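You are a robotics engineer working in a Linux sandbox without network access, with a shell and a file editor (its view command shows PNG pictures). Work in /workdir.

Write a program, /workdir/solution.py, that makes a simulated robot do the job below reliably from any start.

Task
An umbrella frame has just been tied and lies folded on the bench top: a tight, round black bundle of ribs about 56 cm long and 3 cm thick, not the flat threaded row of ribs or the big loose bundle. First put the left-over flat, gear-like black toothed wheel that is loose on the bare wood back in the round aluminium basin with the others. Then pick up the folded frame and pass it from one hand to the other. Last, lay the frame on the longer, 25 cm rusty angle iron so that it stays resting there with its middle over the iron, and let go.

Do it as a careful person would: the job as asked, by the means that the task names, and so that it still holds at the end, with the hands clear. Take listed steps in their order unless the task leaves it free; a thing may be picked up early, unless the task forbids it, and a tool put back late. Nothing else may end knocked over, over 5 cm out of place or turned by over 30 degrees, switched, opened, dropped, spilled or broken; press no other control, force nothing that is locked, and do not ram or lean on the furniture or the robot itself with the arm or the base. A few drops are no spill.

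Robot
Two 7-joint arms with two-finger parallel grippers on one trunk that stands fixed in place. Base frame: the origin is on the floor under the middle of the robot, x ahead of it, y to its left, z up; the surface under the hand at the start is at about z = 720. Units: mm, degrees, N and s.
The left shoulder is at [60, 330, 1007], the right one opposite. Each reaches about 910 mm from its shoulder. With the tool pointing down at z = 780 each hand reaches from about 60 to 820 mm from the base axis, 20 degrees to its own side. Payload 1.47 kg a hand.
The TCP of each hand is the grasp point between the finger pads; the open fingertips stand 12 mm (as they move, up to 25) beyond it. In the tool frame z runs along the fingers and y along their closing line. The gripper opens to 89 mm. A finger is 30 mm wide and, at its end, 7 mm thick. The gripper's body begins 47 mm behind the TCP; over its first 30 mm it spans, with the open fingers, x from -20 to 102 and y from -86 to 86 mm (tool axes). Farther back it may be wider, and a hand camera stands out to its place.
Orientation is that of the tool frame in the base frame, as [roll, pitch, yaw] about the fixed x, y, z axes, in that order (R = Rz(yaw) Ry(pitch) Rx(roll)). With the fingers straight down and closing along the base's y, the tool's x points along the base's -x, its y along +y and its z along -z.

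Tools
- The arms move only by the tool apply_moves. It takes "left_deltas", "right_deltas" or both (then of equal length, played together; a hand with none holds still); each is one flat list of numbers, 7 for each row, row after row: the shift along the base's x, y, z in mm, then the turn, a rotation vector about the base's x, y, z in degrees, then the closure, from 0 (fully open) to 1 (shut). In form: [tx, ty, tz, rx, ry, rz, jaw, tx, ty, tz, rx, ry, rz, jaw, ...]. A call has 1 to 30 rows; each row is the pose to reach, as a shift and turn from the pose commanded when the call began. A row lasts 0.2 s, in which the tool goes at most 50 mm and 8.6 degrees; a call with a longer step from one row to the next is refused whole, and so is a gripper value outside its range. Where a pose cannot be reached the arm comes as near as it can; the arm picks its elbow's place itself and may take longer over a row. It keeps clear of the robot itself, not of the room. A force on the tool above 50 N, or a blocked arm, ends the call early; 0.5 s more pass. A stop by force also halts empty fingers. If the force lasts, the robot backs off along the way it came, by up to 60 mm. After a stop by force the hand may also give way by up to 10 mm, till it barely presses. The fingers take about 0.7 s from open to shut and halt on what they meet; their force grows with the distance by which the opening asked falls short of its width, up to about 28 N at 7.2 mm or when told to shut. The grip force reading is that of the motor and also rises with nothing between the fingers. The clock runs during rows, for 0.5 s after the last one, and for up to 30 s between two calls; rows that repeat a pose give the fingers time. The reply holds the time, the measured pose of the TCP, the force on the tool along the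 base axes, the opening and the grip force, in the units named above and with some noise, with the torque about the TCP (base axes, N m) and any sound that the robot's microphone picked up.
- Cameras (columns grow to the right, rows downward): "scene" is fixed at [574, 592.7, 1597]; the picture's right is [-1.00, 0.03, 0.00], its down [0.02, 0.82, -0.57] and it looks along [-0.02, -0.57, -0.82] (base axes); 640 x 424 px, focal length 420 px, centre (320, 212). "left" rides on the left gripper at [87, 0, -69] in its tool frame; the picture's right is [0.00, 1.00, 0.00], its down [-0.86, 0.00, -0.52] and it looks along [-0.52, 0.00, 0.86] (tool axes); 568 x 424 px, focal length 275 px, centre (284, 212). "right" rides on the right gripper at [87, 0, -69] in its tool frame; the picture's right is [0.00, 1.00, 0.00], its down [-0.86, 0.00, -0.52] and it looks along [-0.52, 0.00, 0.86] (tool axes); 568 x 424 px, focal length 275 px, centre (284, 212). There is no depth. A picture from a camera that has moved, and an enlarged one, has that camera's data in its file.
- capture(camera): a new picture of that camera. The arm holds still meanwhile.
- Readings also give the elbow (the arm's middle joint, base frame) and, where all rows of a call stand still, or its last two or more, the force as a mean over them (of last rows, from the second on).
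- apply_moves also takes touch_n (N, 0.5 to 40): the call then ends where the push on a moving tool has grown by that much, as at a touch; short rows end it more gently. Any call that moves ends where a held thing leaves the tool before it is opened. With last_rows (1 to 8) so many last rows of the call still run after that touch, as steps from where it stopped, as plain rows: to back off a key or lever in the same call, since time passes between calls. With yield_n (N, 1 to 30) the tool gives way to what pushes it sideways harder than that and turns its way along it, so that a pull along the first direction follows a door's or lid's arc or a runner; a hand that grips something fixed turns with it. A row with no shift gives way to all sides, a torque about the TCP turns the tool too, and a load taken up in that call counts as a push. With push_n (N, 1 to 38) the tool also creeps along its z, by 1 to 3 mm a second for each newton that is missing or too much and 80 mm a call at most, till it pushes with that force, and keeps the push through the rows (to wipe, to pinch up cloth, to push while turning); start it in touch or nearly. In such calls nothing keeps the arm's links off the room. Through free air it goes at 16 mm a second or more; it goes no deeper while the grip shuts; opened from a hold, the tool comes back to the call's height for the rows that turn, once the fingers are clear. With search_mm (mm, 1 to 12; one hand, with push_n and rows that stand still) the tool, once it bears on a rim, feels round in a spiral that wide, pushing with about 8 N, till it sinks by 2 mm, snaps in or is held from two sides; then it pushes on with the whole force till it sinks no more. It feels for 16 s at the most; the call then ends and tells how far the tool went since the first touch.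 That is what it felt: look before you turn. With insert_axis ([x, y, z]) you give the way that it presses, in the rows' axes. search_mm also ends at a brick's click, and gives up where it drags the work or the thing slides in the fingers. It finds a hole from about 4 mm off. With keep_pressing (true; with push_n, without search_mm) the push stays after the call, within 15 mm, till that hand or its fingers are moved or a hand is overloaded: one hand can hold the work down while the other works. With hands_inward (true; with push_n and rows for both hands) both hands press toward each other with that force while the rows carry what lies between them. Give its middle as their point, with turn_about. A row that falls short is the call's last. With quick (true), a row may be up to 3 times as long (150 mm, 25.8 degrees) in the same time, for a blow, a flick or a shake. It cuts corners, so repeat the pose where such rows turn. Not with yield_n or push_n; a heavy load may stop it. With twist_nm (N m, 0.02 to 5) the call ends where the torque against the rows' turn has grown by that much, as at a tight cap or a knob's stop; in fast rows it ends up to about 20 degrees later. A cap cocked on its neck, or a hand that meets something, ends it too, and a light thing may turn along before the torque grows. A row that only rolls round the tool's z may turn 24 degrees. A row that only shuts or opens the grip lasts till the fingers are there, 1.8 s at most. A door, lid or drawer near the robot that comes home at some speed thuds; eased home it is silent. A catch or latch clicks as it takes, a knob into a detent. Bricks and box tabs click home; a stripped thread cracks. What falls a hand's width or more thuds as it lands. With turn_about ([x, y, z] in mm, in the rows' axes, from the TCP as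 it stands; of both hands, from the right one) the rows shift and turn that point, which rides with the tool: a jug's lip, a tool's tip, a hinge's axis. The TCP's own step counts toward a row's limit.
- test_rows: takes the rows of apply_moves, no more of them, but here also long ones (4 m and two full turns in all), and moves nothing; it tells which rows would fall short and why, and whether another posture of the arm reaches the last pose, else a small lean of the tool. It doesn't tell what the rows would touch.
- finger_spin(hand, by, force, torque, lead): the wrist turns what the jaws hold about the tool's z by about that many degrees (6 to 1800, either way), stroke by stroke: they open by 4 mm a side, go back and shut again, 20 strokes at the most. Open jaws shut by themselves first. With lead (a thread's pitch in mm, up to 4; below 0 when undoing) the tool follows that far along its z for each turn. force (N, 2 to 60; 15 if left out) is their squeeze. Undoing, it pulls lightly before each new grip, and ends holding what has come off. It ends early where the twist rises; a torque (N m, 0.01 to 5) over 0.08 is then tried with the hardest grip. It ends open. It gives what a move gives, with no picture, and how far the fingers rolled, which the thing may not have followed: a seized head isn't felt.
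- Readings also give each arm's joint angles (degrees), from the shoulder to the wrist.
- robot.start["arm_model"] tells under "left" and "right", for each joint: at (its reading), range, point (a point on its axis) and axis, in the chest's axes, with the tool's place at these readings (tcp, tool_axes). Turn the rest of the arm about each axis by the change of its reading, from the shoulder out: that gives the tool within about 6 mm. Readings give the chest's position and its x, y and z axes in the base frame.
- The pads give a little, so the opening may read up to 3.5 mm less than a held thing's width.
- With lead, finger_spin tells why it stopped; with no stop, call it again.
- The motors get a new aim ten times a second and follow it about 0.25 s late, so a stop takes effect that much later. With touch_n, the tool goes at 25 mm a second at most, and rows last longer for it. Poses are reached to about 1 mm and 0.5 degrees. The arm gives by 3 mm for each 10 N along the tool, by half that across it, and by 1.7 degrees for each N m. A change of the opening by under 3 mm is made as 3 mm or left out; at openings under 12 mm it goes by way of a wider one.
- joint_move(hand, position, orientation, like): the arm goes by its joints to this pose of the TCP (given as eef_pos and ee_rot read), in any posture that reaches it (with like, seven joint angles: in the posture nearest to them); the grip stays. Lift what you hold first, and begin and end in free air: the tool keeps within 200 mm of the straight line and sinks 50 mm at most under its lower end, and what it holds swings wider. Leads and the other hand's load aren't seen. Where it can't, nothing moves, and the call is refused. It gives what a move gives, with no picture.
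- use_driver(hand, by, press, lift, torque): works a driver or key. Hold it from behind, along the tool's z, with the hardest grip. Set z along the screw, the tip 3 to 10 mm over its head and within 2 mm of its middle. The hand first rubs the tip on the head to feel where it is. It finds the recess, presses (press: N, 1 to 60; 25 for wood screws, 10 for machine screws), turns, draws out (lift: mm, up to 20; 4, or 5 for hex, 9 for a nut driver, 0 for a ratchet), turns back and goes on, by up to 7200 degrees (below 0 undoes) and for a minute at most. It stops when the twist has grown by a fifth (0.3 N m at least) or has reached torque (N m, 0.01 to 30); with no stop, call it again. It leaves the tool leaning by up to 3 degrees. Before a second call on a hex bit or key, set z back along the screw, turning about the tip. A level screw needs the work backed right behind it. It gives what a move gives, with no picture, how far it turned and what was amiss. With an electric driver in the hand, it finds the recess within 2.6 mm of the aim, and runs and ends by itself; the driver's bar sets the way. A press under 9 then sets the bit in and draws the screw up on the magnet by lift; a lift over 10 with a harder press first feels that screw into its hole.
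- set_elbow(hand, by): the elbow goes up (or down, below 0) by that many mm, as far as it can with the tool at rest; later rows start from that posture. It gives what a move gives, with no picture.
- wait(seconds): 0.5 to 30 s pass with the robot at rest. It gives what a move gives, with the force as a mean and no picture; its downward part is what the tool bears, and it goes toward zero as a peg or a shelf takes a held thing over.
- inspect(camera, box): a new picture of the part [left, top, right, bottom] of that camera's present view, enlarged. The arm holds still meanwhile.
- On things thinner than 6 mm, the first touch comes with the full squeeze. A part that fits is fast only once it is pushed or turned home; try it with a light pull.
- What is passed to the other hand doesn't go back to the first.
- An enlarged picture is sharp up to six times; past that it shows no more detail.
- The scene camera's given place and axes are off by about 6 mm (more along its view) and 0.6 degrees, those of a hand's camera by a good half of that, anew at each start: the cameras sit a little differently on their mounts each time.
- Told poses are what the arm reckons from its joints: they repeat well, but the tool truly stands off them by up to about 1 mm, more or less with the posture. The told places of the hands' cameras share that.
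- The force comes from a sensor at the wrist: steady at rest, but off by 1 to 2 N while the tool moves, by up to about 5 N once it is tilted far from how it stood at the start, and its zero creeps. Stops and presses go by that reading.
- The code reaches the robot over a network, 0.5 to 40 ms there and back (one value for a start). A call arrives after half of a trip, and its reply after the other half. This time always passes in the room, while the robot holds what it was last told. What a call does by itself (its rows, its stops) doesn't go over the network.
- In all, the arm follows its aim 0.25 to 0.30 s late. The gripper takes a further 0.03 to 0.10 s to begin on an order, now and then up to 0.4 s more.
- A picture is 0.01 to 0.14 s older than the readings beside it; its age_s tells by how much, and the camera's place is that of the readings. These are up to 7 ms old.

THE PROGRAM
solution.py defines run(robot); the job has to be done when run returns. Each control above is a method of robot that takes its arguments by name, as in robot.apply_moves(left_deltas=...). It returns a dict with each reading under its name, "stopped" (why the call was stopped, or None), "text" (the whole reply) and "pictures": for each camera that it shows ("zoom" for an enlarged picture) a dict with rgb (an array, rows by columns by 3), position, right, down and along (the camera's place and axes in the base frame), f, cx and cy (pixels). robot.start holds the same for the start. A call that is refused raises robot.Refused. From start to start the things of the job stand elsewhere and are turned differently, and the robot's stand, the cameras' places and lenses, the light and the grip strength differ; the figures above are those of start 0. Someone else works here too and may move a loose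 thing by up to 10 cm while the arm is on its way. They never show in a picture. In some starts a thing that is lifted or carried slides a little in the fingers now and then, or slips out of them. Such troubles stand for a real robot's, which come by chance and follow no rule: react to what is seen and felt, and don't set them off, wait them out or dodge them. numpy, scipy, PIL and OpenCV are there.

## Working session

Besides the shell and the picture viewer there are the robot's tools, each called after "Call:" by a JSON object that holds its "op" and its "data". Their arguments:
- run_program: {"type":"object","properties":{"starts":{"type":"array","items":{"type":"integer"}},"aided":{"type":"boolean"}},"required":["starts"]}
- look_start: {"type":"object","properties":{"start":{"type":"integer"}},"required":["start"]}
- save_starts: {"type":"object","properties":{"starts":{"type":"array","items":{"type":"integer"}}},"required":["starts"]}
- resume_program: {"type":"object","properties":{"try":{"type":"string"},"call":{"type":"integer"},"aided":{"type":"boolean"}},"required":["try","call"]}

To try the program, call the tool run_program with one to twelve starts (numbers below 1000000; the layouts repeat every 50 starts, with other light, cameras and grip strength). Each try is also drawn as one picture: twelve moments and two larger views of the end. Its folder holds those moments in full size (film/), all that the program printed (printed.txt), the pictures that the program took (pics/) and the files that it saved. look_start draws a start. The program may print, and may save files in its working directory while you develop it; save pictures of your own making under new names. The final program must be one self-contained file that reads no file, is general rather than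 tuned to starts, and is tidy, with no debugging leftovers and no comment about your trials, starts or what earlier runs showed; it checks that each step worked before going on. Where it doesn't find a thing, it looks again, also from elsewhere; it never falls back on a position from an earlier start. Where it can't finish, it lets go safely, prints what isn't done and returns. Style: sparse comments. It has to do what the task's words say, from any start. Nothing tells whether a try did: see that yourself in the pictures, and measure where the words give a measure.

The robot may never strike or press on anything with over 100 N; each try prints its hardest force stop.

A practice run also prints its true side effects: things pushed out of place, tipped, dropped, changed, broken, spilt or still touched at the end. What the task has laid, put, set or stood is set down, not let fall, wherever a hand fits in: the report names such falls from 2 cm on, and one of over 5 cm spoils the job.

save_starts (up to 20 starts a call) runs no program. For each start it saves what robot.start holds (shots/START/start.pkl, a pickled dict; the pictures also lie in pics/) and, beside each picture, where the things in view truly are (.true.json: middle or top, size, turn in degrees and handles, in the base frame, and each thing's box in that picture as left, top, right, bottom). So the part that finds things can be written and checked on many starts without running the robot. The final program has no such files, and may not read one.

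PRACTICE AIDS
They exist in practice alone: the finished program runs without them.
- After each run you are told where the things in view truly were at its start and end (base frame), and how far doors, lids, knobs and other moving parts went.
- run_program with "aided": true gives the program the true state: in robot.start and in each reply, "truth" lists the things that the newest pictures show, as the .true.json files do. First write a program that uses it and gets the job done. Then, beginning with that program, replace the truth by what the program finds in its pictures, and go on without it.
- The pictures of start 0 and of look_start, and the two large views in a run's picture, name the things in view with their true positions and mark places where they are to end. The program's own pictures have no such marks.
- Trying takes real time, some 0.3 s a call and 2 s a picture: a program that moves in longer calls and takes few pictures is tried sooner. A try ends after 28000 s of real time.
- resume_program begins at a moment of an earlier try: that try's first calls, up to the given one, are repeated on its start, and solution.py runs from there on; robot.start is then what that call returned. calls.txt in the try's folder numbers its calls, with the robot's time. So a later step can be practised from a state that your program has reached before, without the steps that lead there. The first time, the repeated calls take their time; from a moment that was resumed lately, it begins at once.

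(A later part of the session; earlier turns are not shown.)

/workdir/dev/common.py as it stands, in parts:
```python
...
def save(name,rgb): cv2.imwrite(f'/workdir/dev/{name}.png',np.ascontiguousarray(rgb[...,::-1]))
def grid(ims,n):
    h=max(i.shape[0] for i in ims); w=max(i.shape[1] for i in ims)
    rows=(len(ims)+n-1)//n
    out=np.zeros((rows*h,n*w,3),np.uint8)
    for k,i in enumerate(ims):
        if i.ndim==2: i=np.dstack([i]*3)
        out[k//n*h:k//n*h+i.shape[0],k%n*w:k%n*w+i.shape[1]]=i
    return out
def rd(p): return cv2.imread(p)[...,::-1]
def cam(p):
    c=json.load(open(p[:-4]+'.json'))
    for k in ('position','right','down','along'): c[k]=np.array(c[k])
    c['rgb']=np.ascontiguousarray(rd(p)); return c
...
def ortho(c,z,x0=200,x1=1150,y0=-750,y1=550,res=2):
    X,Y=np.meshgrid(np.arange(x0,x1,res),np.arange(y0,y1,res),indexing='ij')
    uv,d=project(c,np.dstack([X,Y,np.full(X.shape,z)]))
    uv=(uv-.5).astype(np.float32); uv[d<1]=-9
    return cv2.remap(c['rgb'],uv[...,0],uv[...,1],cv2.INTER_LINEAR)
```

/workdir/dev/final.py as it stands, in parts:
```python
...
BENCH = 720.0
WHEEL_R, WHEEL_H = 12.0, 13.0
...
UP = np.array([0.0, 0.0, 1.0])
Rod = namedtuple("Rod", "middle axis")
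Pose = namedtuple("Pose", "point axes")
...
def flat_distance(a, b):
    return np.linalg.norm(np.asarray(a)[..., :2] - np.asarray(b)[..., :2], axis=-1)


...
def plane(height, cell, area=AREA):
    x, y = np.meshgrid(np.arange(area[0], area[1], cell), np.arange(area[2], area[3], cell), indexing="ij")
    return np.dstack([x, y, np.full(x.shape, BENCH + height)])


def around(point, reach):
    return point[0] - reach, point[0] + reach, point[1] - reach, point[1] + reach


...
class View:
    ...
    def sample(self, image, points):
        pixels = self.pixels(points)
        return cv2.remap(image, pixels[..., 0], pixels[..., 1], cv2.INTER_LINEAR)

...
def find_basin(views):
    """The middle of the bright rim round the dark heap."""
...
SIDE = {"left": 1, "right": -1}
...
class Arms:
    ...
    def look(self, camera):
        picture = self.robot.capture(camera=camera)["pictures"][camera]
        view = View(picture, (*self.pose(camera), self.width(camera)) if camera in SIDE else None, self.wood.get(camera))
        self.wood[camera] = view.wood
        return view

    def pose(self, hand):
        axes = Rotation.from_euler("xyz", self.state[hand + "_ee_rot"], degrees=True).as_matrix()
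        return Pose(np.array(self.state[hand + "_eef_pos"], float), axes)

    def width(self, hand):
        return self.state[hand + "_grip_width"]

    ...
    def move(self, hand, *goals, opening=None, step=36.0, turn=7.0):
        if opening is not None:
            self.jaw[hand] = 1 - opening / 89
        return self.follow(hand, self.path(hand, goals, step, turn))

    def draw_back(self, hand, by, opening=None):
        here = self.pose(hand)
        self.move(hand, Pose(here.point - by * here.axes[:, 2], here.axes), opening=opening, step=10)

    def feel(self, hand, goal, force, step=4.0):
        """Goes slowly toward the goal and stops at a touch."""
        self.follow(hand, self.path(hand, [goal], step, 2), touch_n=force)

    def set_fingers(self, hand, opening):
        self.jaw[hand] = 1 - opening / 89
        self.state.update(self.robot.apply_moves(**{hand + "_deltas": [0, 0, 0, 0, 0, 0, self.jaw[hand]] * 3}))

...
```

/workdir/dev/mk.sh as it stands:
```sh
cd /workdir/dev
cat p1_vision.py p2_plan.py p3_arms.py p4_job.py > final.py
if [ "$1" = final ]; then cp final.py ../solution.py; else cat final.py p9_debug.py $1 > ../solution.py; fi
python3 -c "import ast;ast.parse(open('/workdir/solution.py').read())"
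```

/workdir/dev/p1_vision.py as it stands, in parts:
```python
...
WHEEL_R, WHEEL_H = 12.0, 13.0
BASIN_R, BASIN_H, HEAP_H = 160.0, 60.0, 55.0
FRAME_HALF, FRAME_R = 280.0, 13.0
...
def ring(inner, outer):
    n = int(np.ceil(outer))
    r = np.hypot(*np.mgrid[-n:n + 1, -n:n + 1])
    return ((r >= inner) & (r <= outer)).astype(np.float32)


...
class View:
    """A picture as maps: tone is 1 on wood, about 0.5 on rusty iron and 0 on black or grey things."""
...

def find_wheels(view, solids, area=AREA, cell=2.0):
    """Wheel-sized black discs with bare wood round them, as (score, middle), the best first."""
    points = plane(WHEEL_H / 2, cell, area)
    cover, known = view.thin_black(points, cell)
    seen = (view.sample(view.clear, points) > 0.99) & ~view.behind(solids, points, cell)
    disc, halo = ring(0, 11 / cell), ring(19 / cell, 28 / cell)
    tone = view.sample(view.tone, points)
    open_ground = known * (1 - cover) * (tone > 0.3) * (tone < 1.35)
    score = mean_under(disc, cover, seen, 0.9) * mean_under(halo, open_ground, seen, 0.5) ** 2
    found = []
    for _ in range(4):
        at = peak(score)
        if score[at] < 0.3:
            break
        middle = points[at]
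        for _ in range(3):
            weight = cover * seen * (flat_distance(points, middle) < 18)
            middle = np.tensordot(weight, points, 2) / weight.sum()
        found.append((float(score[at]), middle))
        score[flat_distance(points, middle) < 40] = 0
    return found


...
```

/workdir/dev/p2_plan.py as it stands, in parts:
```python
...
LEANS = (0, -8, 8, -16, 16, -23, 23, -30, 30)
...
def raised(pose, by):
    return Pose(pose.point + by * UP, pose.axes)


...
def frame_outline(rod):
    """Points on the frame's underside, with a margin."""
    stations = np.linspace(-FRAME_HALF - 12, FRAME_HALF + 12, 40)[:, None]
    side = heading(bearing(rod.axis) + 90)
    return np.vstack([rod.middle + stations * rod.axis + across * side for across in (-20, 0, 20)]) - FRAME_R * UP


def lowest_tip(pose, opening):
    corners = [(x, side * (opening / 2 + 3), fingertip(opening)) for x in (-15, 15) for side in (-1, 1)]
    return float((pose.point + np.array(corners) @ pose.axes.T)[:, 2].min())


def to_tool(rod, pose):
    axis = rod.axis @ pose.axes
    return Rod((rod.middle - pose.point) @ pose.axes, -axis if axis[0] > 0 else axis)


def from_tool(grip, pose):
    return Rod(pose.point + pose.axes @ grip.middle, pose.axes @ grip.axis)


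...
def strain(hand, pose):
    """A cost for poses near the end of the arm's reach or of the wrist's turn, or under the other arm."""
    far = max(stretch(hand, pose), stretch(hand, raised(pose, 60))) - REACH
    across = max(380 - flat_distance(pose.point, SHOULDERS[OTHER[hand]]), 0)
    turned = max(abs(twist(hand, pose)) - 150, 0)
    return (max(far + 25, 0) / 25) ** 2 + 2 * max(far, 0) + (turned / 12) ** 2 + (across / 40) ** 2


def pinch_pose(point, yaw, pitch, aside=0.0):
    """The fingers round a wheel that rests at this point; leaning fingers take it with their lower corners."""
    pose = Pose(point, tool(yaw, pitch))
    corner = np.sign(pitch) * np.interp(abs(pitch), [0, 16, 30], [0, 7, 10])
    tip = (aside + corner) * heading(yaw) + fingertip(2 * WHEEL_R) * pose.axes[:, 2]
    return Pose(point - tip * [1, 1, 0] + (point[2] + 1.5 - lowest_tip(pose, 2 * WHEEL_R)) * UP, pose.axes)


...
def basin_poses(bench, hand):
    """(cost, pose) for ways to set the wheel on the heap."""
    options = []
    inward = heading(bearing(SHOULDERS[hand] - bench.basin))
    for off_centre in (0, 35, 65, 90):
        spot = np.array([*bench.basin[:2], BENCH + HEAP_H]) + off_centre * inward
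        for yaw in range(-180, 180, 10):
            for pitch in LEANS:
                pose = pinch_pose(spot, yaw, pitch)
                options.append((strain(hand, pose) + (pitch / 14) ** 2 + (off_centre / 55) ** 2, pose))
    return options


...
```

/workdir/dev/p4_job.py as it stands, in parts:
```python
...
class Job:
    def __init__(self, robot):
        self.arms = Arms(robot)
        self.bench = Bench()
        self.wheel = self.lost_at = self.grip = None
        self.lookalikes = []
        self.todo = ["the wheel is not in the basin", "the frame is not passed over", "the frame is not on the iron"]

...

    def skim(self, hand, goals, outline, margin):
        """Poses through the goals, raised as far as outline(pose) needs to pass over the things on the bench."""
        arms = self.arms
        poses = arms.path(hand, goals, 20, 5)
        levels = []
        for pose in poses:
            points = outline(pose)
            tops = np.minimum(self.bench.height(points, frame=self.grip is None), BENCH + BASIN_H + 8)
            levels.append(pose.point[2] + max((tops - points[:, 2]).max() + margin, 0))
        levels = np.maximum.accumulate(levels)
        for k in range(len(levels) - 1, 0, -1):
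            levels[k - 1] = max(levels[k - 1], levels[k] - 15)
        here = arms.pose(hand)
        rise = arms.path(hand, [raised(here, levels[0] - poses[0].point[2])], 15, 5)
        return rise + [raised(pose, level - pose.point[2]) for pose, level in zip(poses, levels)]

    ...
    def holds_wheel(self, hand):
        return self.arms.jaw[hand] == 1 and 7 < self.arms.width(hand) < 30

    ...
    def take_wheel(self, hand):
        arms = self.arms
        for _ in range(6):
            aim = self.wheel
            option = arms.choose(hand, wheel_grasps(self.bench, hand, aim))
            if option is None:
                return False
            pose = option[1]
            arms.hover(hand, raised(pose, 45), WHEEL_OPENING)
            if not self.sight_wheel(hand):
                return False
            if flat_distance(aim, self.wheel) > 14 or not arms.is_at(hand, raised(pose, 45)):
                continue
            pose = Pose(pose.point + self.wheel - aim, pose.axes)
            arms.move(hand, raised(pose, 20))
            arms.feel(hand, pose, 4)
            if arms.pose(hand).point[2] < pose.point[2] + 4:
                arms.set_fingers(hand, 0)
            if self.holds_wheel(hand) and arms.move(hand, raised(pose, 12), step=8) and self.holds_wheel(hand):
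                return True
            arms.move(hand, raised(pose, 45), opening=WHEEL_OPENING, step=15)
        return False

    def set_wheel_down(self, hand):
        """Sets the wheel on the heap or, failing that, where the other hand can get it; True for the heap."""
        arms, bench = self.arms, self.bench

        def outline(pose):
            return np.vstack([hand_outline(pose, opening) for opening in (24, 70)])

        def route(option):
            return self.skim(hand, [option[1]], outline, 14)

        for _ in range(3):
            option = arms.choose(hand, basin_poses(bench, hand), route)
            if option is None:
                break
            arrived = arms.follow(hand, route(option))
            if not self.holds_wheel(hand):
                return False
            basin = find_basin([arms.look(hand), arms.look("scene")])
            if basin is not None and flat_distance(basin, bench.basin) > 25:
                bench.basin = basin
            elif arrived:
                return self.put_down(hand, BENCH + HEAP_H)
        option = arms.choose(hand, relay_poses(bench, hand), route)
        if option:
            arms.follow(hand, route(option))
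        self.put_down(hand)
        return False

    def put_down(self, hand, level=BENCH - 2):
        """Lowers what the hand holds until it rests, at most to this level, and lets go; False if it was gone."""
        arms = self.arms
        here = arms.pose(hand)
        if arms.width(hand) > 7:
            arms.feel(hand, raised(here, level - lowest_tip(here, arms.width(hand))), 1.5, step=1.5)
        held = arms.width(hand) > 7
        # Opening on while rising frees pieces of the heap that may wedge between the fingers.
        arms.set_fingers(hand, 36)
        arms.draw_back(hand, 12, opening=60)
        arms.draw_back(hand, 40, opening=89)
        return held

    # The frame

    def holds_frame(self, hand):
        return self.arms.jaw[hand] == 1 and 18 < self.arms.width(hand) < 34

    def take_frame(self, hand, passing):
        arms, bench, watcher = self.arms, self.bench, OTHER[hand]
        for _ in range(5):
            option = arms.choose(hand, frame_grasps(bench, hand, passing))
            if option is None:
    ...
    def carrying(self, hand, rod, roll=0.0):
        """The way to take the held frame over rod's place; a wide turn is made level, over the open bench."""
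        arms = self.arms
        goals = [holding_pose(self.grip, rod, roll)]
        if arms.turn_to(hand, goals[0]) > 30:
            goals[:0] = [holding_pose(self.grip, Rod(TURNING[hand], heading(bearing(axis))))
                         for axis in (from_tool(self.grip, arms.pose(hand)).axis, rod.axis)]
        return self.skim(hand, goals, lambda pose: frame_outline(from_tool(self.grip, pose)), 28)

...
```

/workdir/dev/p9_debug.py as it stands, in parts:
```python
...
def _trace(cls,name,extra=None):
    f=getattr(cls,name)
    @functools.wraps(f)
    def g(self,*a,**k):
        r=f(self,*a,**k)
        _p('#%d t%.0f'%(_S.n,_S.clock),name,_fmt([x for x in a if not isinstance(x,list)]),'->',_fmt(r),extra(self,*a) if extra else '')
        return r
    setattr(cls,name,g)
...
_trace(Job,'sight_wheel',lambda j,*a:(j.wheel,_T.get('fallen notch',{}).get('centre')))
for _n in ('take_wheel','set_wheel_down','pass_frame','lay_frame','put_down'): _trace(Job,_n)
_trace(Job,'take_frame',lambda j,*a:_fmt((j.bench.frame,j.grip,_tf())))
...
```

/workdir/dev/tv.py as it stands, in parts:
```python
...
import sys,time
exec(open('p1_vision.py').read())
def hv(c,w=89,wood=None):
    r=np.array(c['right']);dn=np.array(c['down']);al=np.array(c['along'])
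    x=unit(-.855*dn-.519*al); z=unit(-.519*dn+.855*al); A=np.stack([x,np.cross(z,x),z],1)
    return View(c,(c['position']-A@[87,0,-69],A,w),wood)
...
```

Call:
{"op": "resume_program", "data": {"try": "012_start8", "call": 21, "aided": true}}

```text
start 8: the program ran to its end; ended at 40 s after 9 calls; force stops 0; side effects: spilled 3 ml or g; fallen notch0 is still touched; something was spilt; picture: runs/021_start8/film.png
truly, at the start (base frame, mm): fallen notch middle [822.0, 105.0, 726.0], turned -81.0 degrees; aluminium basin middle [650.0, 298.0, 750.0], turned -90.0 degrees; folded umbrella frame middle [490.0, -120.0, 733.0], turned -90.0 degrees; angle iron rest middle [642.0, -208.0, 734.0], turned 36.0 degrees; threaded umbrella rib middle [387.0, 222.0, 722.0], turned 95.0 degrees; threaded umbrella rib middle [382.0, 221.0, 722.0], turned 95.0 degrees; threaded umbrella rib middle [377.0, 221.0, 722.0], turned 95.0 degrees; threaded umbrella rib middle [372.0, 221.0, 722.0], turned 95.0 degrees; threaded umbrella rib middle [368.0, 220.0, 722.0], turned 95.0 degrees; threaded umbrella rib middle [363.0, 220.0, 722.0], turned 95.0 degrees; threaded umbrella rib middle [358.0, 219.0, 722.0], turned 95.0 degrees; threaded umbrella rib middle [353.0, 219.0, 722.0], turned 95.0 degrees; stretcher middle [375.0, 365.0, 724.0], turned to -0.0 degrees (shut 0.0, open 165.0); yellow long-shanked nippers middle [475.0, 376.0, 725.0], turned -107.0 degrees; stretcher middle [370.0, 365.0, 724.0], turned to -0.0 degrees (shut 0.0, open 165.0); stretcher middle [365.0, 365.0, 724.0], turned to -0.0 degrees (shut 0.0, open 165.0)
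truly, at the end (base frame, mm): fallen notch middle [489.0, 291.0, 1130.0], turned -62.0 degrees; aluminium basin middle [650.0, 298.0, 750.0], turned -90.0 degrees; folded umbrella frame middle [490.0, -120.0, 733.0], turned -90.0 degrees; angle iron rest middle [642.0, -208.0, 734.0], turned 36.0 degrees; yellow long-shanked nippers middle [475.0, 376.0, 725.0], turned -107.0 degrees; handle of the yellow long-shanked nippers middle [445.0, 381.0, 725.0], turned to 15.0 degrees (shut 0.0, open 15.0); stretcher middle [375.0, 365.0, 724.0], turned to -0.0 degrees (shut 0.0, open 165.0)
truly, parts that move: stretcher turns from 0 (shut) to 165 (open) degrees: -0 at the start, -0 to -0 on the way, -0 at the end; stretcher turns from 0 (shut) to 165 (open) degrees: -0 at the start, -0 to -0 on the way, -0 at the end; stretcher turns from 0 (shut) to 165 (open) degrees: -0 at the start, -0 to -0 on the way, -0 at the end; handle of the yellow long-shanked nippers turns from 0 (shut) to 15 (open) degrees: 15 at the start, 15 to 15 on the way, 15 at the end; stretcher turns from 0 (shut) to 165 (open) degrees: -0 at the start, -0 to -0 on the way, -0 at the end; stretcher turns from 0 (shut) to 165 (open) degrees: -0 at the start, -0 to -0 on the way, -0 at the end
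END across 160.5 along -71.2 z 733 skew -36 tilt 0 wheel r 161 z 1130
```

```bash
cd /workdir/dev; python3 - <<'E'
from common import *
A=sorted(glob.glob('../runs/020_start8/pics/*left.png')); B=sorted(glob.glob('../runs/021_start8/pics/*left.png')); print(A,B)
ims=[]
for k in (-4,-3,-1):
    a,b=rd(A[k]),rd(B[k])
    d=np.abs(cv2.GaussianBlur(a.astype(np.float32),(0,0),1)-cv2.GaussianBlur(b.astype(np.float32),(0,0),1)).max(2)
    g=lambda i:(255*(i/255.)**.6).astype(np.uint8)
    ims+=[g(a),g(b),(d*5).clip(0,255).astype(np.uint8)]
save('g0',grid(ims,3))
E
```

```text
['../runs/020_start8/pics/028_left.png', '../runs/020_start8/pics/030_left.png', '../runs/020_start8/pics/032_left.png', '../runs/020_start8/pics/035_left.png'] ['../runs/021_start8/pics/030_left.png', '../runs/021_start8/pics/032_left.png', '../runs/021_start8/pics/034_left.png', '../runs/021_start8/pics/037_left.png']
```

View /workdir/dev/g0.png

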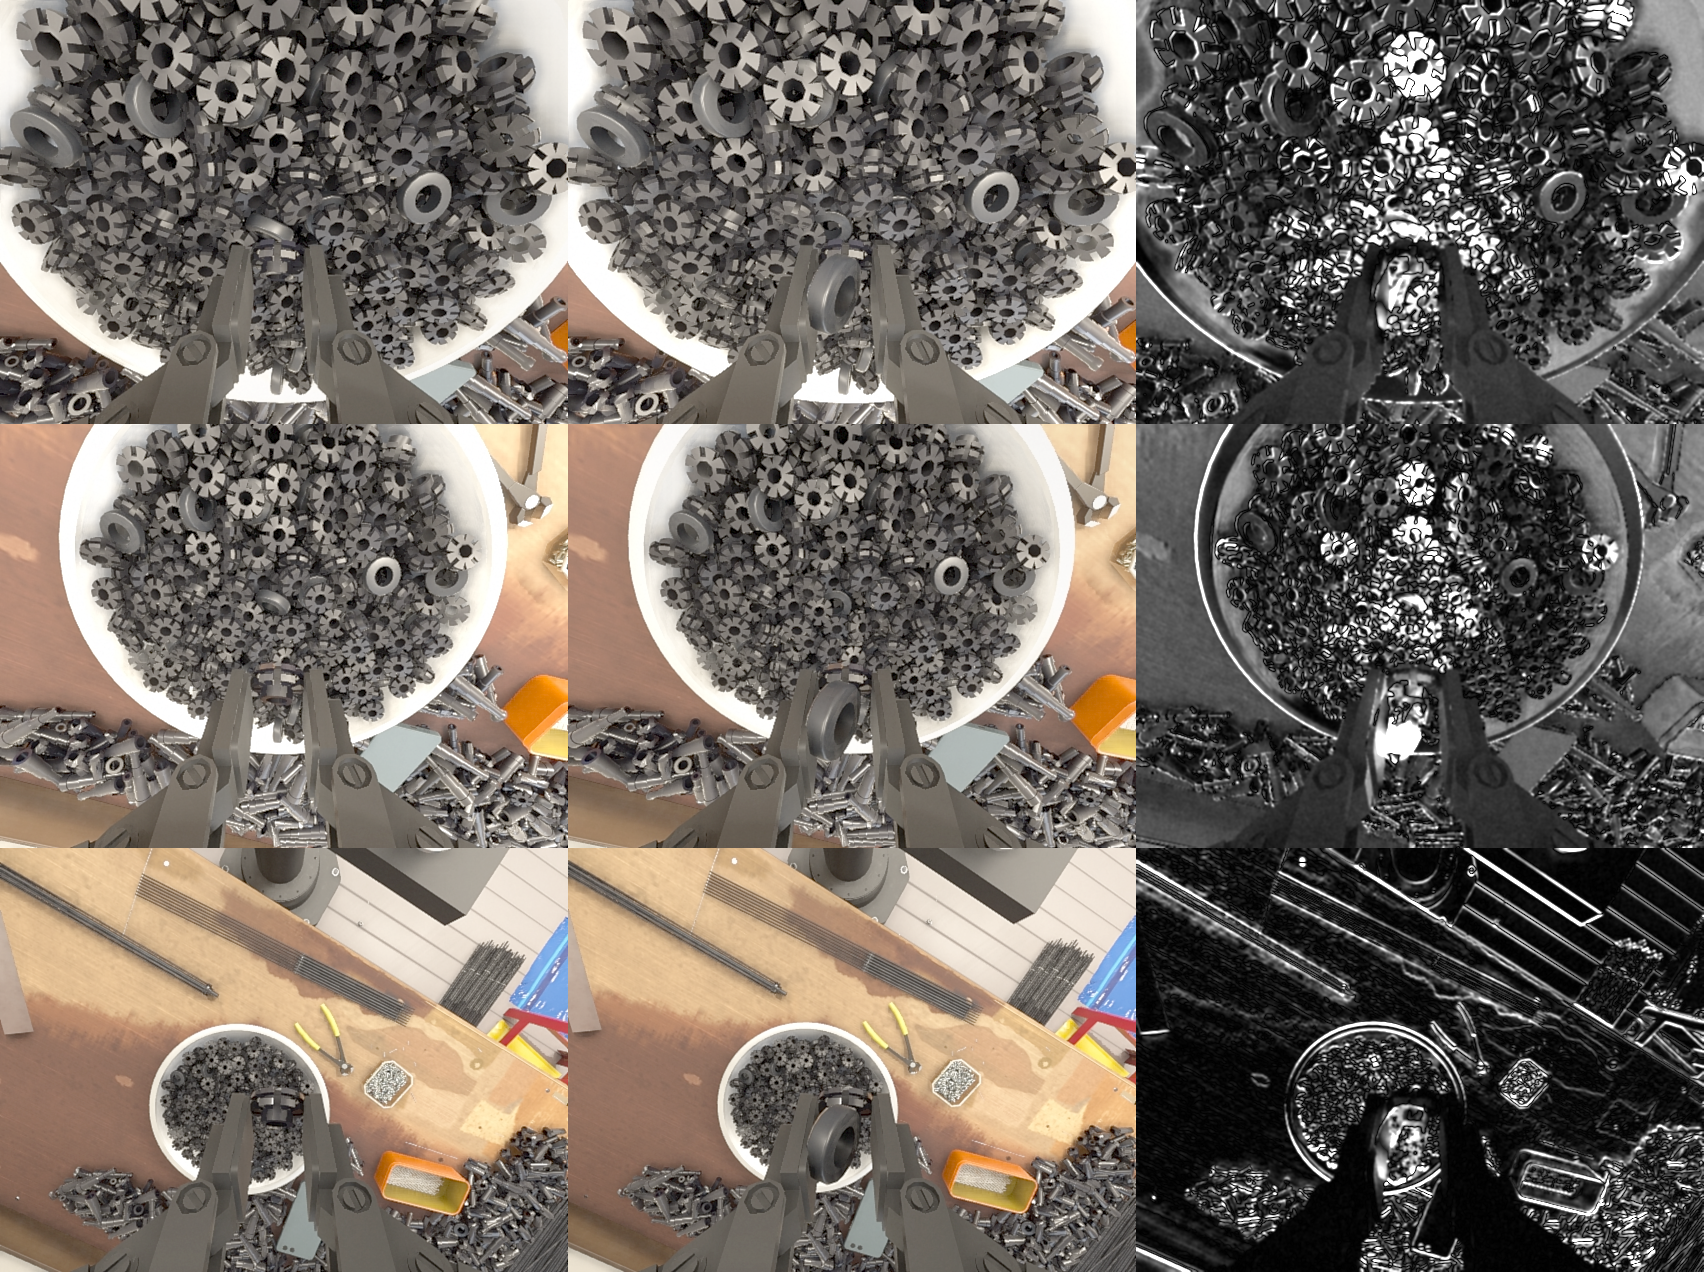

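```bash
cd /workdir/dev; python3 - <<'E'
from common import *
c=cam('../runs/021_start8/pics/030_left.png'); print(c['position'],c['along'])
def ray(u,v): return c['along']+(u-c['cx'])/c['f']*c['right']+(v-c['cy'])/c['f']*c['down']
r=ray(428,198); t=(775-c['position'][2])/r[2]; print('ring dia',50*t/c['f'])
r=ray(283,62); t=(777-c['position'][2])/r[2]; print('wheel dia',56*t/c['f'])
for D in (24,28,32):
    t=D*c['f']/80; print(D,c['position']+t*ray(266,295)-[0,0,40])
ims=[]
for p in ('../runs/012_start8/pics/008_left.png','../runs/012_start8/pics/039_left.png'):
    im=rd(p)[30:270,215:475]; ims.append(cv2.resize((255*(im/255.)**.55).astype(np.uint8),None,fx=3,fy=3,interpolation=cv2.INTER_CUBIC))
save('g0',grid(ims,2))
E
```

```text
[563.5 244.4 899. ] [ 0.4486  0.2538 -0.857 ]
ring dia 25.481015821244924
wheel dia 21.805726045777984
24 [621.783172 271.206686 801.02887 ]
28 [631.497034 275.674467 791.367015]
32 [641.210896 280.142248 781.70516 ]
```

View /workdir/dev/g0.png

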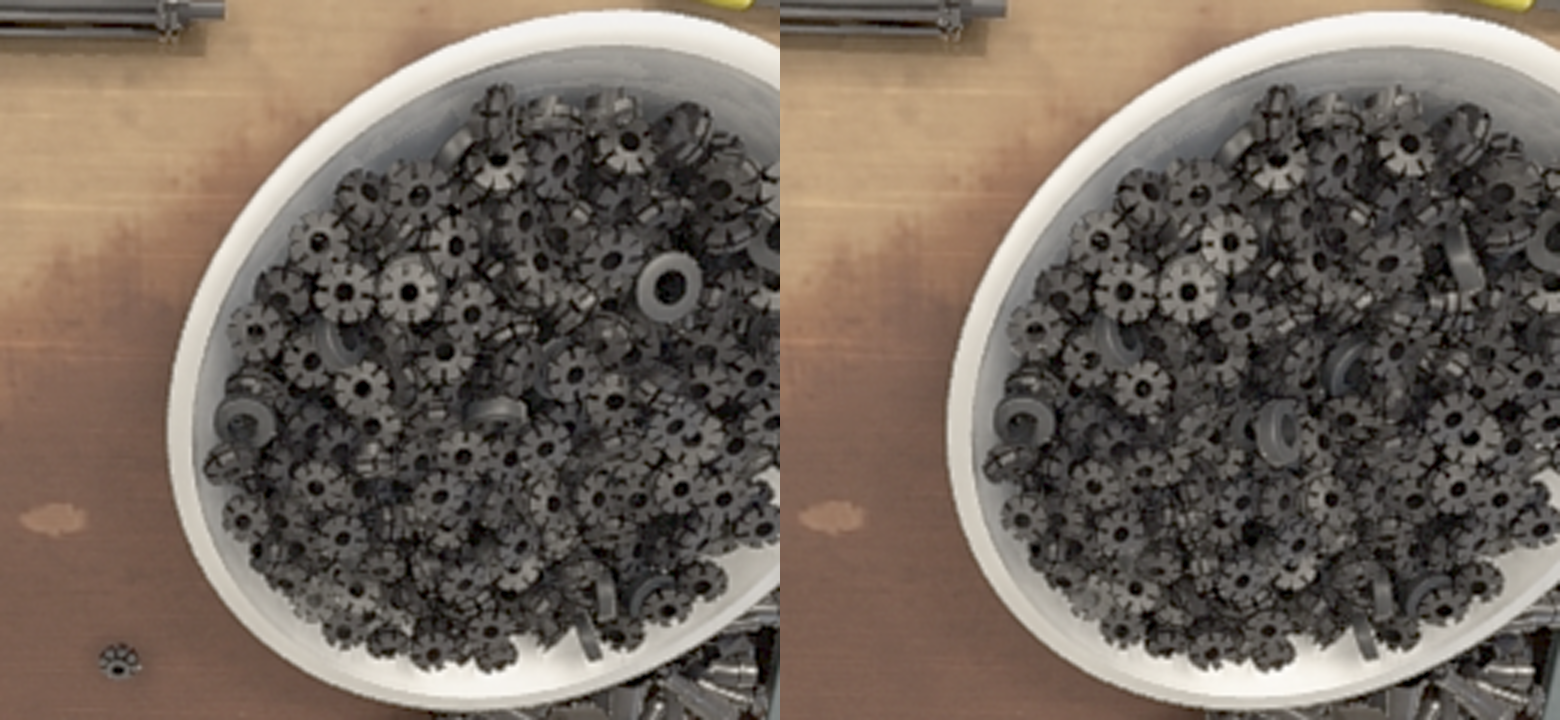

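```bash
cd /workdir/dev
cat > e_look.py <<'E'
def _run(robot):
    arms = Arms(robot)
    h = min(SIDE, key=arms.width); arms.jaw[h] = 1
    p = arms.pose(h)
    for z in (0, 40):
        for s in (-40, -20, 0, 20, 40):
            arms.move(h, Pose(p.point + s * p.axes[:, 1] + z * UP, p.axes), step=20)
            robot.capture(camera=h)
E
sh mk.sh e_look.py; sed -n 17,21p ../runs/016_start5/calls.txt
```

```text
17 21.1 s test_rows
18 25.2 s apply_moves
19 25.2 s capture
20 25.3 s capture
21 29.6 s apply_moves
```

Call:
{"op": "resume_program", "data": {"try": "016_start5", "call": 20, "aided": true}}

```text
start 5: the program ran to its end; ended at 36 s after 20 calls; force stops 0; side effects: fallen notch0 is still touched; picture: runs/022_start5/film.png
truly, at the start (base frame, mm): fallen notch middle [397.0, 40.0, 726.0], turned -94.0 degrees; aluminium basin middle [600.0, 248.0, 750.0], turned -90.0 degrees; folded umbrella frame middle [440.0, -170.0, 733.0], turned -90.0 degrees; angle iron rest middle [525.0, -173.0, 734.0], turned -86.0 degrees; yellow long-shanked nippers middle [425.0, 326.0, 725.0], turned -107.0 degrees; threaded umbrella rib middle [337.0, 172.0, 722.0], turned 95.0 degrees; threaded umbrella rib middle [332.0, 172.0, 722.0], turned 95.0 degrees; threaded umbrella rib middle [327.0, 171.0, 722.0], turned 95.0 degrees; threaded umbrella rib middle [322.0, 171.0, 722.0], turned 95.0 degrees; threaded umbrella rib middle [317.0, 170.0, 722.0], turned 95.0 degrees; handle of the yellow long-shanked nippers middle [394.0, 331.0, 725.0], turned to 15.0 degrees (shut 0.0, open 15.0); threaded umbrella rib middle [313.0, 170.0, 722.0], turned 95.0 degrees; threaded umbrella rib middle [308.0, 169.0, 722.0], turned 95.0 degrees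; threaded umbrella rib middle [303.0, 169.0, 722.0], turned 95.0 degrees; stretcher middle [325.0, 316.0, 724.0], turned to -0.0 degrees (shut 0.0, open 165.0); stretcher middle [320.0, 315.0, 724.0], turned to -0.0 degrees (shut 0.0, open 165.0)
truly, at the end (base frame, mm): fallen notch middle [586.0, 288.0, 847.0], turned -74.0 degrees; aluminium basin middle [600.0, 248.0, 750.0], turned -90.0 degrees; folded umbrella frame middle [440.0, -170.0, 733.0], turned -90.0 degrees; angle iron rest middle [525.0, -173.0, 734.0], turned -86.0 degrees; yellow long-shanked nippers middle [425.0, 326.0, 725.0], turned -107.0 degrees; handle of the yellow long-shanked nippers middle [394.0, 331.0, 725.0], turned to 15.0 degrees (shut 0.0, open 15.0); notch in the heap middle [680.0, 498.0, 726.0], turned -90.0 degrees; clear rivet box middle [424.0, 464.0, 732.0], turned -98.0 degrees; grey-green phone middle [754.0, 485.0, 738.0], turned -79.0 degrees; stretcher middle [325.0, 316.0, 724.0], turned to -0.0 degrees (shut 0.0, open 165.0); stretcher middle [320.0, 315.0, 724.0], turned to -0.0 degrees (shut 0.0, open 165.0); stretcher middle [315.0, 315.0, 724.0], turned to -0.0 degrees (shut 0.0, open 165.0); threaded umbrella rib middle [337.0, 172.0, 722.0], turned 95.0 degrees; stretcher middle [310.0, 314.0, 724.0], turned to -0.0 degrees (shut 0.0, open 165.0); threaded umbrella rib middle [332.0, 172.0, 722.0], turned 95.0 degrees; stretcher middle [305.0, 314.0, 724.0], turned to -0.0 degrees (shut 0.0, open 165.0)
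truly, parts that move: handle of the yellow long-shanked nippers turns from 0 (shut) to 15 (open) degrees: 15 at the start, 15 to 15 on the way, 15 at the end; stretcher turns from 0 (shut) to 165 (open) degrees: -0 at the start, -0 to -0 on the way, -0 at the end; stretcher turns from 0 (shut) to 165 (open) degrees: -0 at the start, -0 to -0 on the way, -0 at the end; stretcher turns from 0 (shut) to 165 (open) degrees: -0 at the start, -0 to -0 on the way, -0 at the end; stretcher turns from 0 (shut) to 165 (open) degrees: -0 at the start, -0 to -0 on the way, -0 at the end; stretcher turns from 0 (shut) to 165 (open) degrees: -0 at the start, -0 to -0 on the way, -0 at the end; stretcher turns from 0 (shut) to 165 (open) degrees: -0 at the start, -0 to -0 on the way, -0 at the end
END across -84.6 along -8.9 z 733 skew 86 tilt 0 wheel r 42 z 847
```

```bash
cd /workdir/dev; cat > t13.py <<'E'
from tv import *
np.set_printoptions(precision=0,suppress=True,linewidth=200)
ps=sorted(glob.glob('../runs/022_start5/pics/*left.png'))[-10:]
b=np.array([600,248,0.]); cell=1.5
def relief(views,sig=2.5):
    levels=np.arange(25,72,1.5); agree=[]
    for level in levels:
        pts=plane(level,cell,around(b,130))
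        seen=np.array([v.sample(v.clear,pts)>0.99 for v in views]).all(0)
        maps=[v.sample(np.log(v.light),pts) for v in views]
        blur=lambda m,s:cv2.GaussianBlur(m.astype(np.float32),(0,0),s)
        maps=np.array([m-blur(m,3) for m in maps])
        agree.append(seen*blur(maps.mean(0)**2,sig)/(blur((maps**2).mean(0),sig)+1e-5))
    agree=np.array(agree)
    return levels[agree.argmax(0)]+720,agree.max(0)
ims=[]
col=lambda H:cv2.applyColorMap(((H-750)*6.4).clip(0,255).astype(np.uint8),cv2.COLORMAP_JET)[...,::-1]
for idx in ([1,2,3],[0,2,4],[5,7,9],[5,6,7,8,9]):
    V=[hv(cam(ps[i]),24,wood=(0.6,0.3,120)) for i in idx]
    H,q=relief(V); H=cv2.medianBlur(H.astype(np.float32),5)
    ok=(q>0.5)&(flat_distance(plane(0,cell,around(b,130)),b)<110)
    print(idx,ok.mean().round(2),np.percentile(H[ok],[1,5,25,50,75,95,99]),np.round(100*np.median(q[ok])))
    ims.append(cv2.resize(col(H)*(q>0.3)[...,None].astype(np.uint8),None,fx=2.5,fy=2.5,interpolation=0))
o=ortho(cam(ps[7]),770,b[0]-130,b[0]+130,b[1]-130,b[1]+130,0.6)
ims.append((255*(o/255.)**.55).astype(np.uint8))
save('g0',grid(ims,3))
E
python3 t13.py
```

```text
[1, 2, 3] 0.34 [751. 766. 772. 775. 778. 781. 786.] 89.0
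[0, 2, 4] 0.31 [758. 768. 772. 775. 778. 781. 784.] 79.0
[5, 7, 9] 0.4 [758. 768. 772. 775. 778. 782. 786.] 85.0
[5, 6, 7, 8, 9] 0.39 [763. 769. 772. 775. 778. 782. 786.] 87.0
```

View /workdir/dev/g0.png

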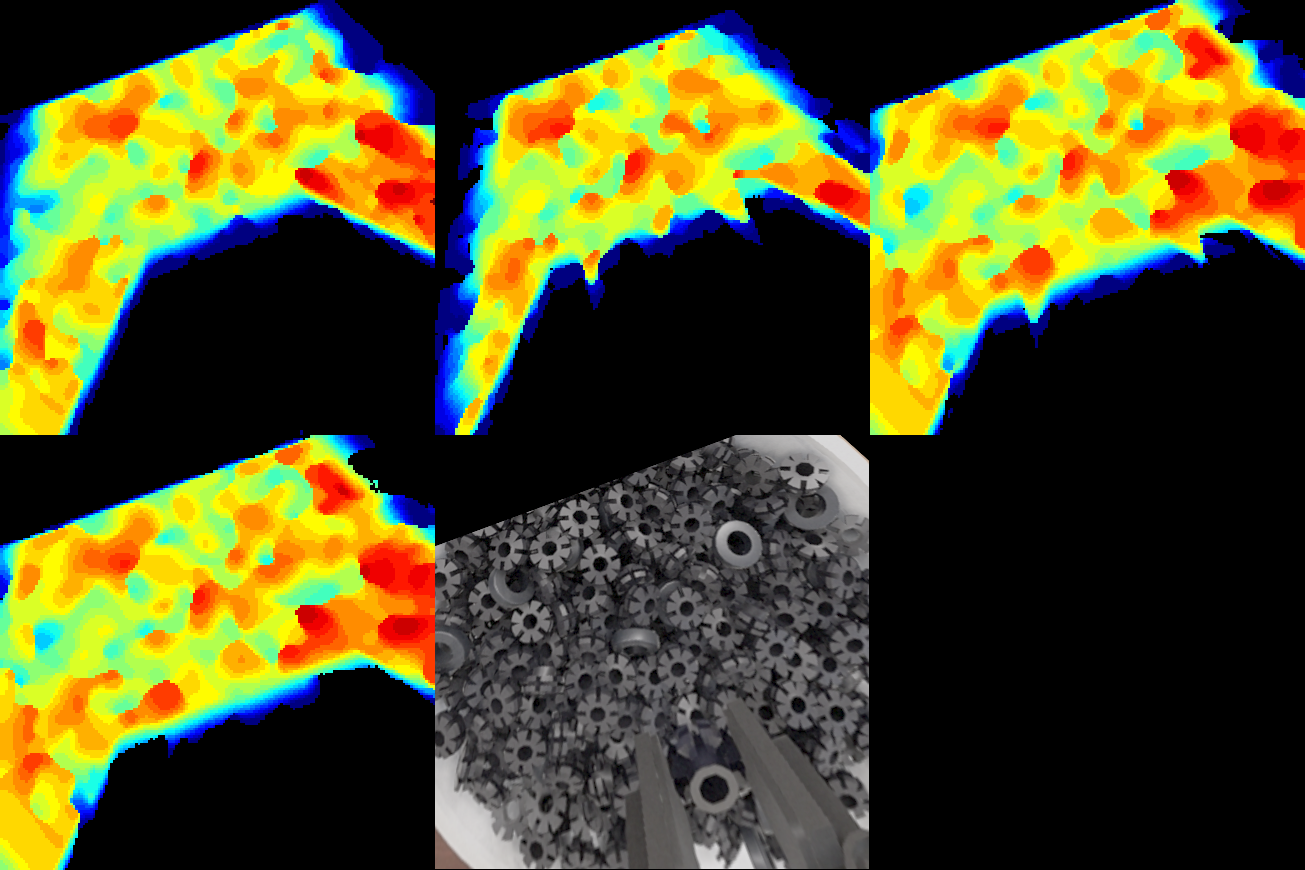

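```bash
cd /workdir/dev; python3 - <<'E'
p=open('p1_vision.py').read()
p=p.replace("BASIN_R, BASIN_H, HEAP_H = 160.0, 60.0, 55.0","BASIN_R, BASIN_H, HEAP_H = 160.0, 60.0, 47.0")
p=p.replace('''def find_wheels(''','''def find_hollows(views, basin):
    """Spots on the heap as (height round the spot, spot), from the level at which the pictures agree best."""
    def blur(image):
        return cv2.GaussianBlur(image, (0, 0), 2.5)

    cell, levels = 1.5, np.arange(30, 75, 1.5)
    images, agreement, seen = [np.log(view.light) for view in views], [], True
    for level in levels:
        points = plane(level, cell, around(basin, 125))
        seen = seen & np.all([view.sample(view.clear, points) > 0.99 for view in views], axis=0)
        detail = np.array([plan - blur(plan) for plan in map(View.sample, views, images, [points] * len(views))])
        agreement.append(blur(detail.mean(axis=0) ** 2) / (blur((detail ** 2).mean(axis=0)) + 1e-5))
    relief = cv2.medianBlur(levels[np.argmax(agreement, axis=0)].astype(np.float32), 5)
    relief[~seen] = 2 * BASIN_H
    discs = [ring(0, radius / cell) for radius in (WHEEL_R, 2 * WHEEL_R)]
    height = np.mean([cv2.dilate(relief, disc.astype(np.uint8)) + cv2.filter2D(relief, -1, disc / disc.sum())
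                      for disc in discs], axis=0) / 2
    height, points = height[::3, ::3], points[::3, ::3]
    inside = (flat_distance(points, basin) < 95) & (height < BASIN_H + 5)
    return list(zip(height[inside], points[inside]))


def find_wheels(''',1)
open('p1_vision.py','w').write(p)
E
cat > t13.py <<'E'
from tv import *
np.set_printoptions(precision=0,suppress=True,linewidth=200)
ps=sorted(glob.glob('../runs/022_start5/pics/*left.png'))[-10:]
b=np.array([600,248,0.]); ims=[]
for idx in ([1,2,3],[0,2,4],[5,7,9],[6,7,8],[6,8],[1,3]):
    V=[hv(cam(ps[i]),24,wood=(0.6,0.3,120)) for i in idx]
    t=time.time(); S=sorted(find_hollows(V,b),key=lambda s:s[0]); 
    best=[]
    for h,p in S:
        if all(flat_distance(p,q)>20 for _,q in best): best.append((h,p))
    print(idx,len(S),'%.2fs'%(time.time()-t),[('%.1f'%h,(p-b)[:2].tolist()) for h,p in best[:4]])
E
python3 t13.py
```

```text
[1, 2, 3] 240 0.16s [('53.6', [-12.5, -71.0]), ('55.0', [-71.0, -17.0]), ('55.3', [-21.5, -53.0]), ('56.7', [10.0, -75.5])]
[0, 2, 4] 144 0.16s [('55.0', [-66.5, -17.0]), ('55.3', [-21.5, -53.0]), ('56.7', [-75.5, 1.0]), ('57.1', [-39.5, -44.0])]
[5, 7, 9] 539 0.17s [('53.6', [-12.5, -84.5]), ('54.4', [-21.5, -66.5]), ('55.0', [-66.5, -17.0]), ('55.3', [-3.5, -57.5])]
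[6, 7, 8] 598 0.18s [('52.9', [-8.0, -93.5]), ('54.0', [-17.0, -66.5]), ('54.9', [1.0, -75.5]), ('55.1', [-66.5, -17.0])]
[6, 8] 604 0.14s [('53.1', [-8.0, -93.5]), ('54.1', [-17.0, -66.5]), ('55.4', [1.0, -75.5]), ('55.5', [-66.5, -17.0])]
[1, 3] 242 0.13s [('53.7', [-12.5, -71.0]), ('55.1', [-71.0, -17.0]), ('55.4', [-21.5, -53.0]), ('56.6', [10.0, -75.5])]
```

```bash
cd /workdir/dev; python3 - <<'E'
p=open('p4_job.py').read()
p=p.replace("self.wheel = self.lost_at = self.grip = None","self.wheel = self.wheel_grip = self.lost_at = self.grip = None")
p=p.replace("def skim(self, hand, goals, outline, margin):","def skim(self, hand, goals, outline, margin, **things):")
p=p.replace("self.bench.height(points, frame=self.grip is None)","self.bench.height(points, **things)")
p=p.replace("lambda pose: frame_outline(from_tool(self.grip, pose)), 28)","lambda pose: frame_outline(from_tool(self.grip, pose)), 28, frame=False)")
p=p.replace('''and self.holds_wheel(hand):
                return True
''','''and self.holds_wheel(hand):
                self.wheel_grip = to_tool(Rod(self.wheel, UP), pose)
                return True
''')
p=p.replace('''            basin = find_basin([arms.look(hand), arms.look("scene")])
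''','''            view = arms.look(hand)
            basin = find_basin([view, arms.look("scene")])
''')
p=p.replace("return self.put_down(hand, BENCH + HEAP_H)","return self.nestle_wheel(hand, view)")
old=p[p.index("    def put_down("):p.index("    # The frame\n")]
new='''    def nestle_wheel(self, hand, view):
        """Sets the wheel in a hollow of the heap, where it lies below the rim and levers no other piece up."""
        arms, basin, here = self.arms, self.bench.basin, self.arms.pose(hand)
        wheel = from_tool(self.wheel_grip, here)
        sideways = np.copysign(40, (basin - here.point) @ here.axes[:, 1]) * here.axes[:, 1]
        arms.move(hand, Pose(here.point + sideways, here.axes), step=20)
        hollows = find_hollows([view, arms.look(hand)], basin) + [(BASIN_H, wheel.middle)]
        options = [(height, Pose(here.point + (spot - wheel.middle) * [1, 1, 0], here.axes)) for height, spot in hollows]
        arms.move(hand, min(options, key=lambda option: option[0] + strain(hand, option[1]))[1], step=20)
        bottom = wheel.middle[2] - WHEEL_R * np.hypot(*wheel.axis[:2]) - WHEEL_H / 2 * abs(wheel.axis[2])
        return self.put_down(hand, BENCH + HEAP_H + max(lowest_tip(here, 2 * WHEEL_R) - bottom, 0))

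    def put_down(self, hand, level=BENCH - 2):
        """Lowers what the hand holds until it rests, or the tips reach this level, and lets go; False if it was gone."""
        arms = self.arms
        here = arms.pose(hand)
        if arms.width(hand) > 7:
            arms.feel(hand, raised(here, level - lowest_tip(here, arms.width(hand))), 1.5, step=1.5)
        held = arms.width(hand) > 7
        # The fingers open wider as they rise, so that they neither plough the heap nor lift a wedged piece.
        arms.set_fingers(hand, 34)
        for rise, opening in ((7, 34), (8, 50), (36, 89)):
            arms.draw_back(hand, rise, opening)
        return held

'''
p=p.replace(old,new)
open('p4_job.py','w').write(p)
p=open('p2_plan.py').read()
p=p.replace('''            for pitch in LEANS:
                pose = pinch_pose(spot, yaw, pitch)''','''            for pitch in LEANS[:-2]:
                pose = pinch_pose(spot, yaw, pitch)''')
open('p2_plan.py','w').write(p)
p=open('p9_debug.py').read()
p=p.replace("'lay_frame','put_down'): _trace(Job,_n)","'lay_frame'): _trace(Job,_n)\n_trace(Job,'put_down',lambda j,h,*a:j.arms.pose(h).point-j.bench.basin*[1,1,0])")
open('p9_debug.py','w').write(p)
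E
sh mk.sh
```

```text
(no output)
```

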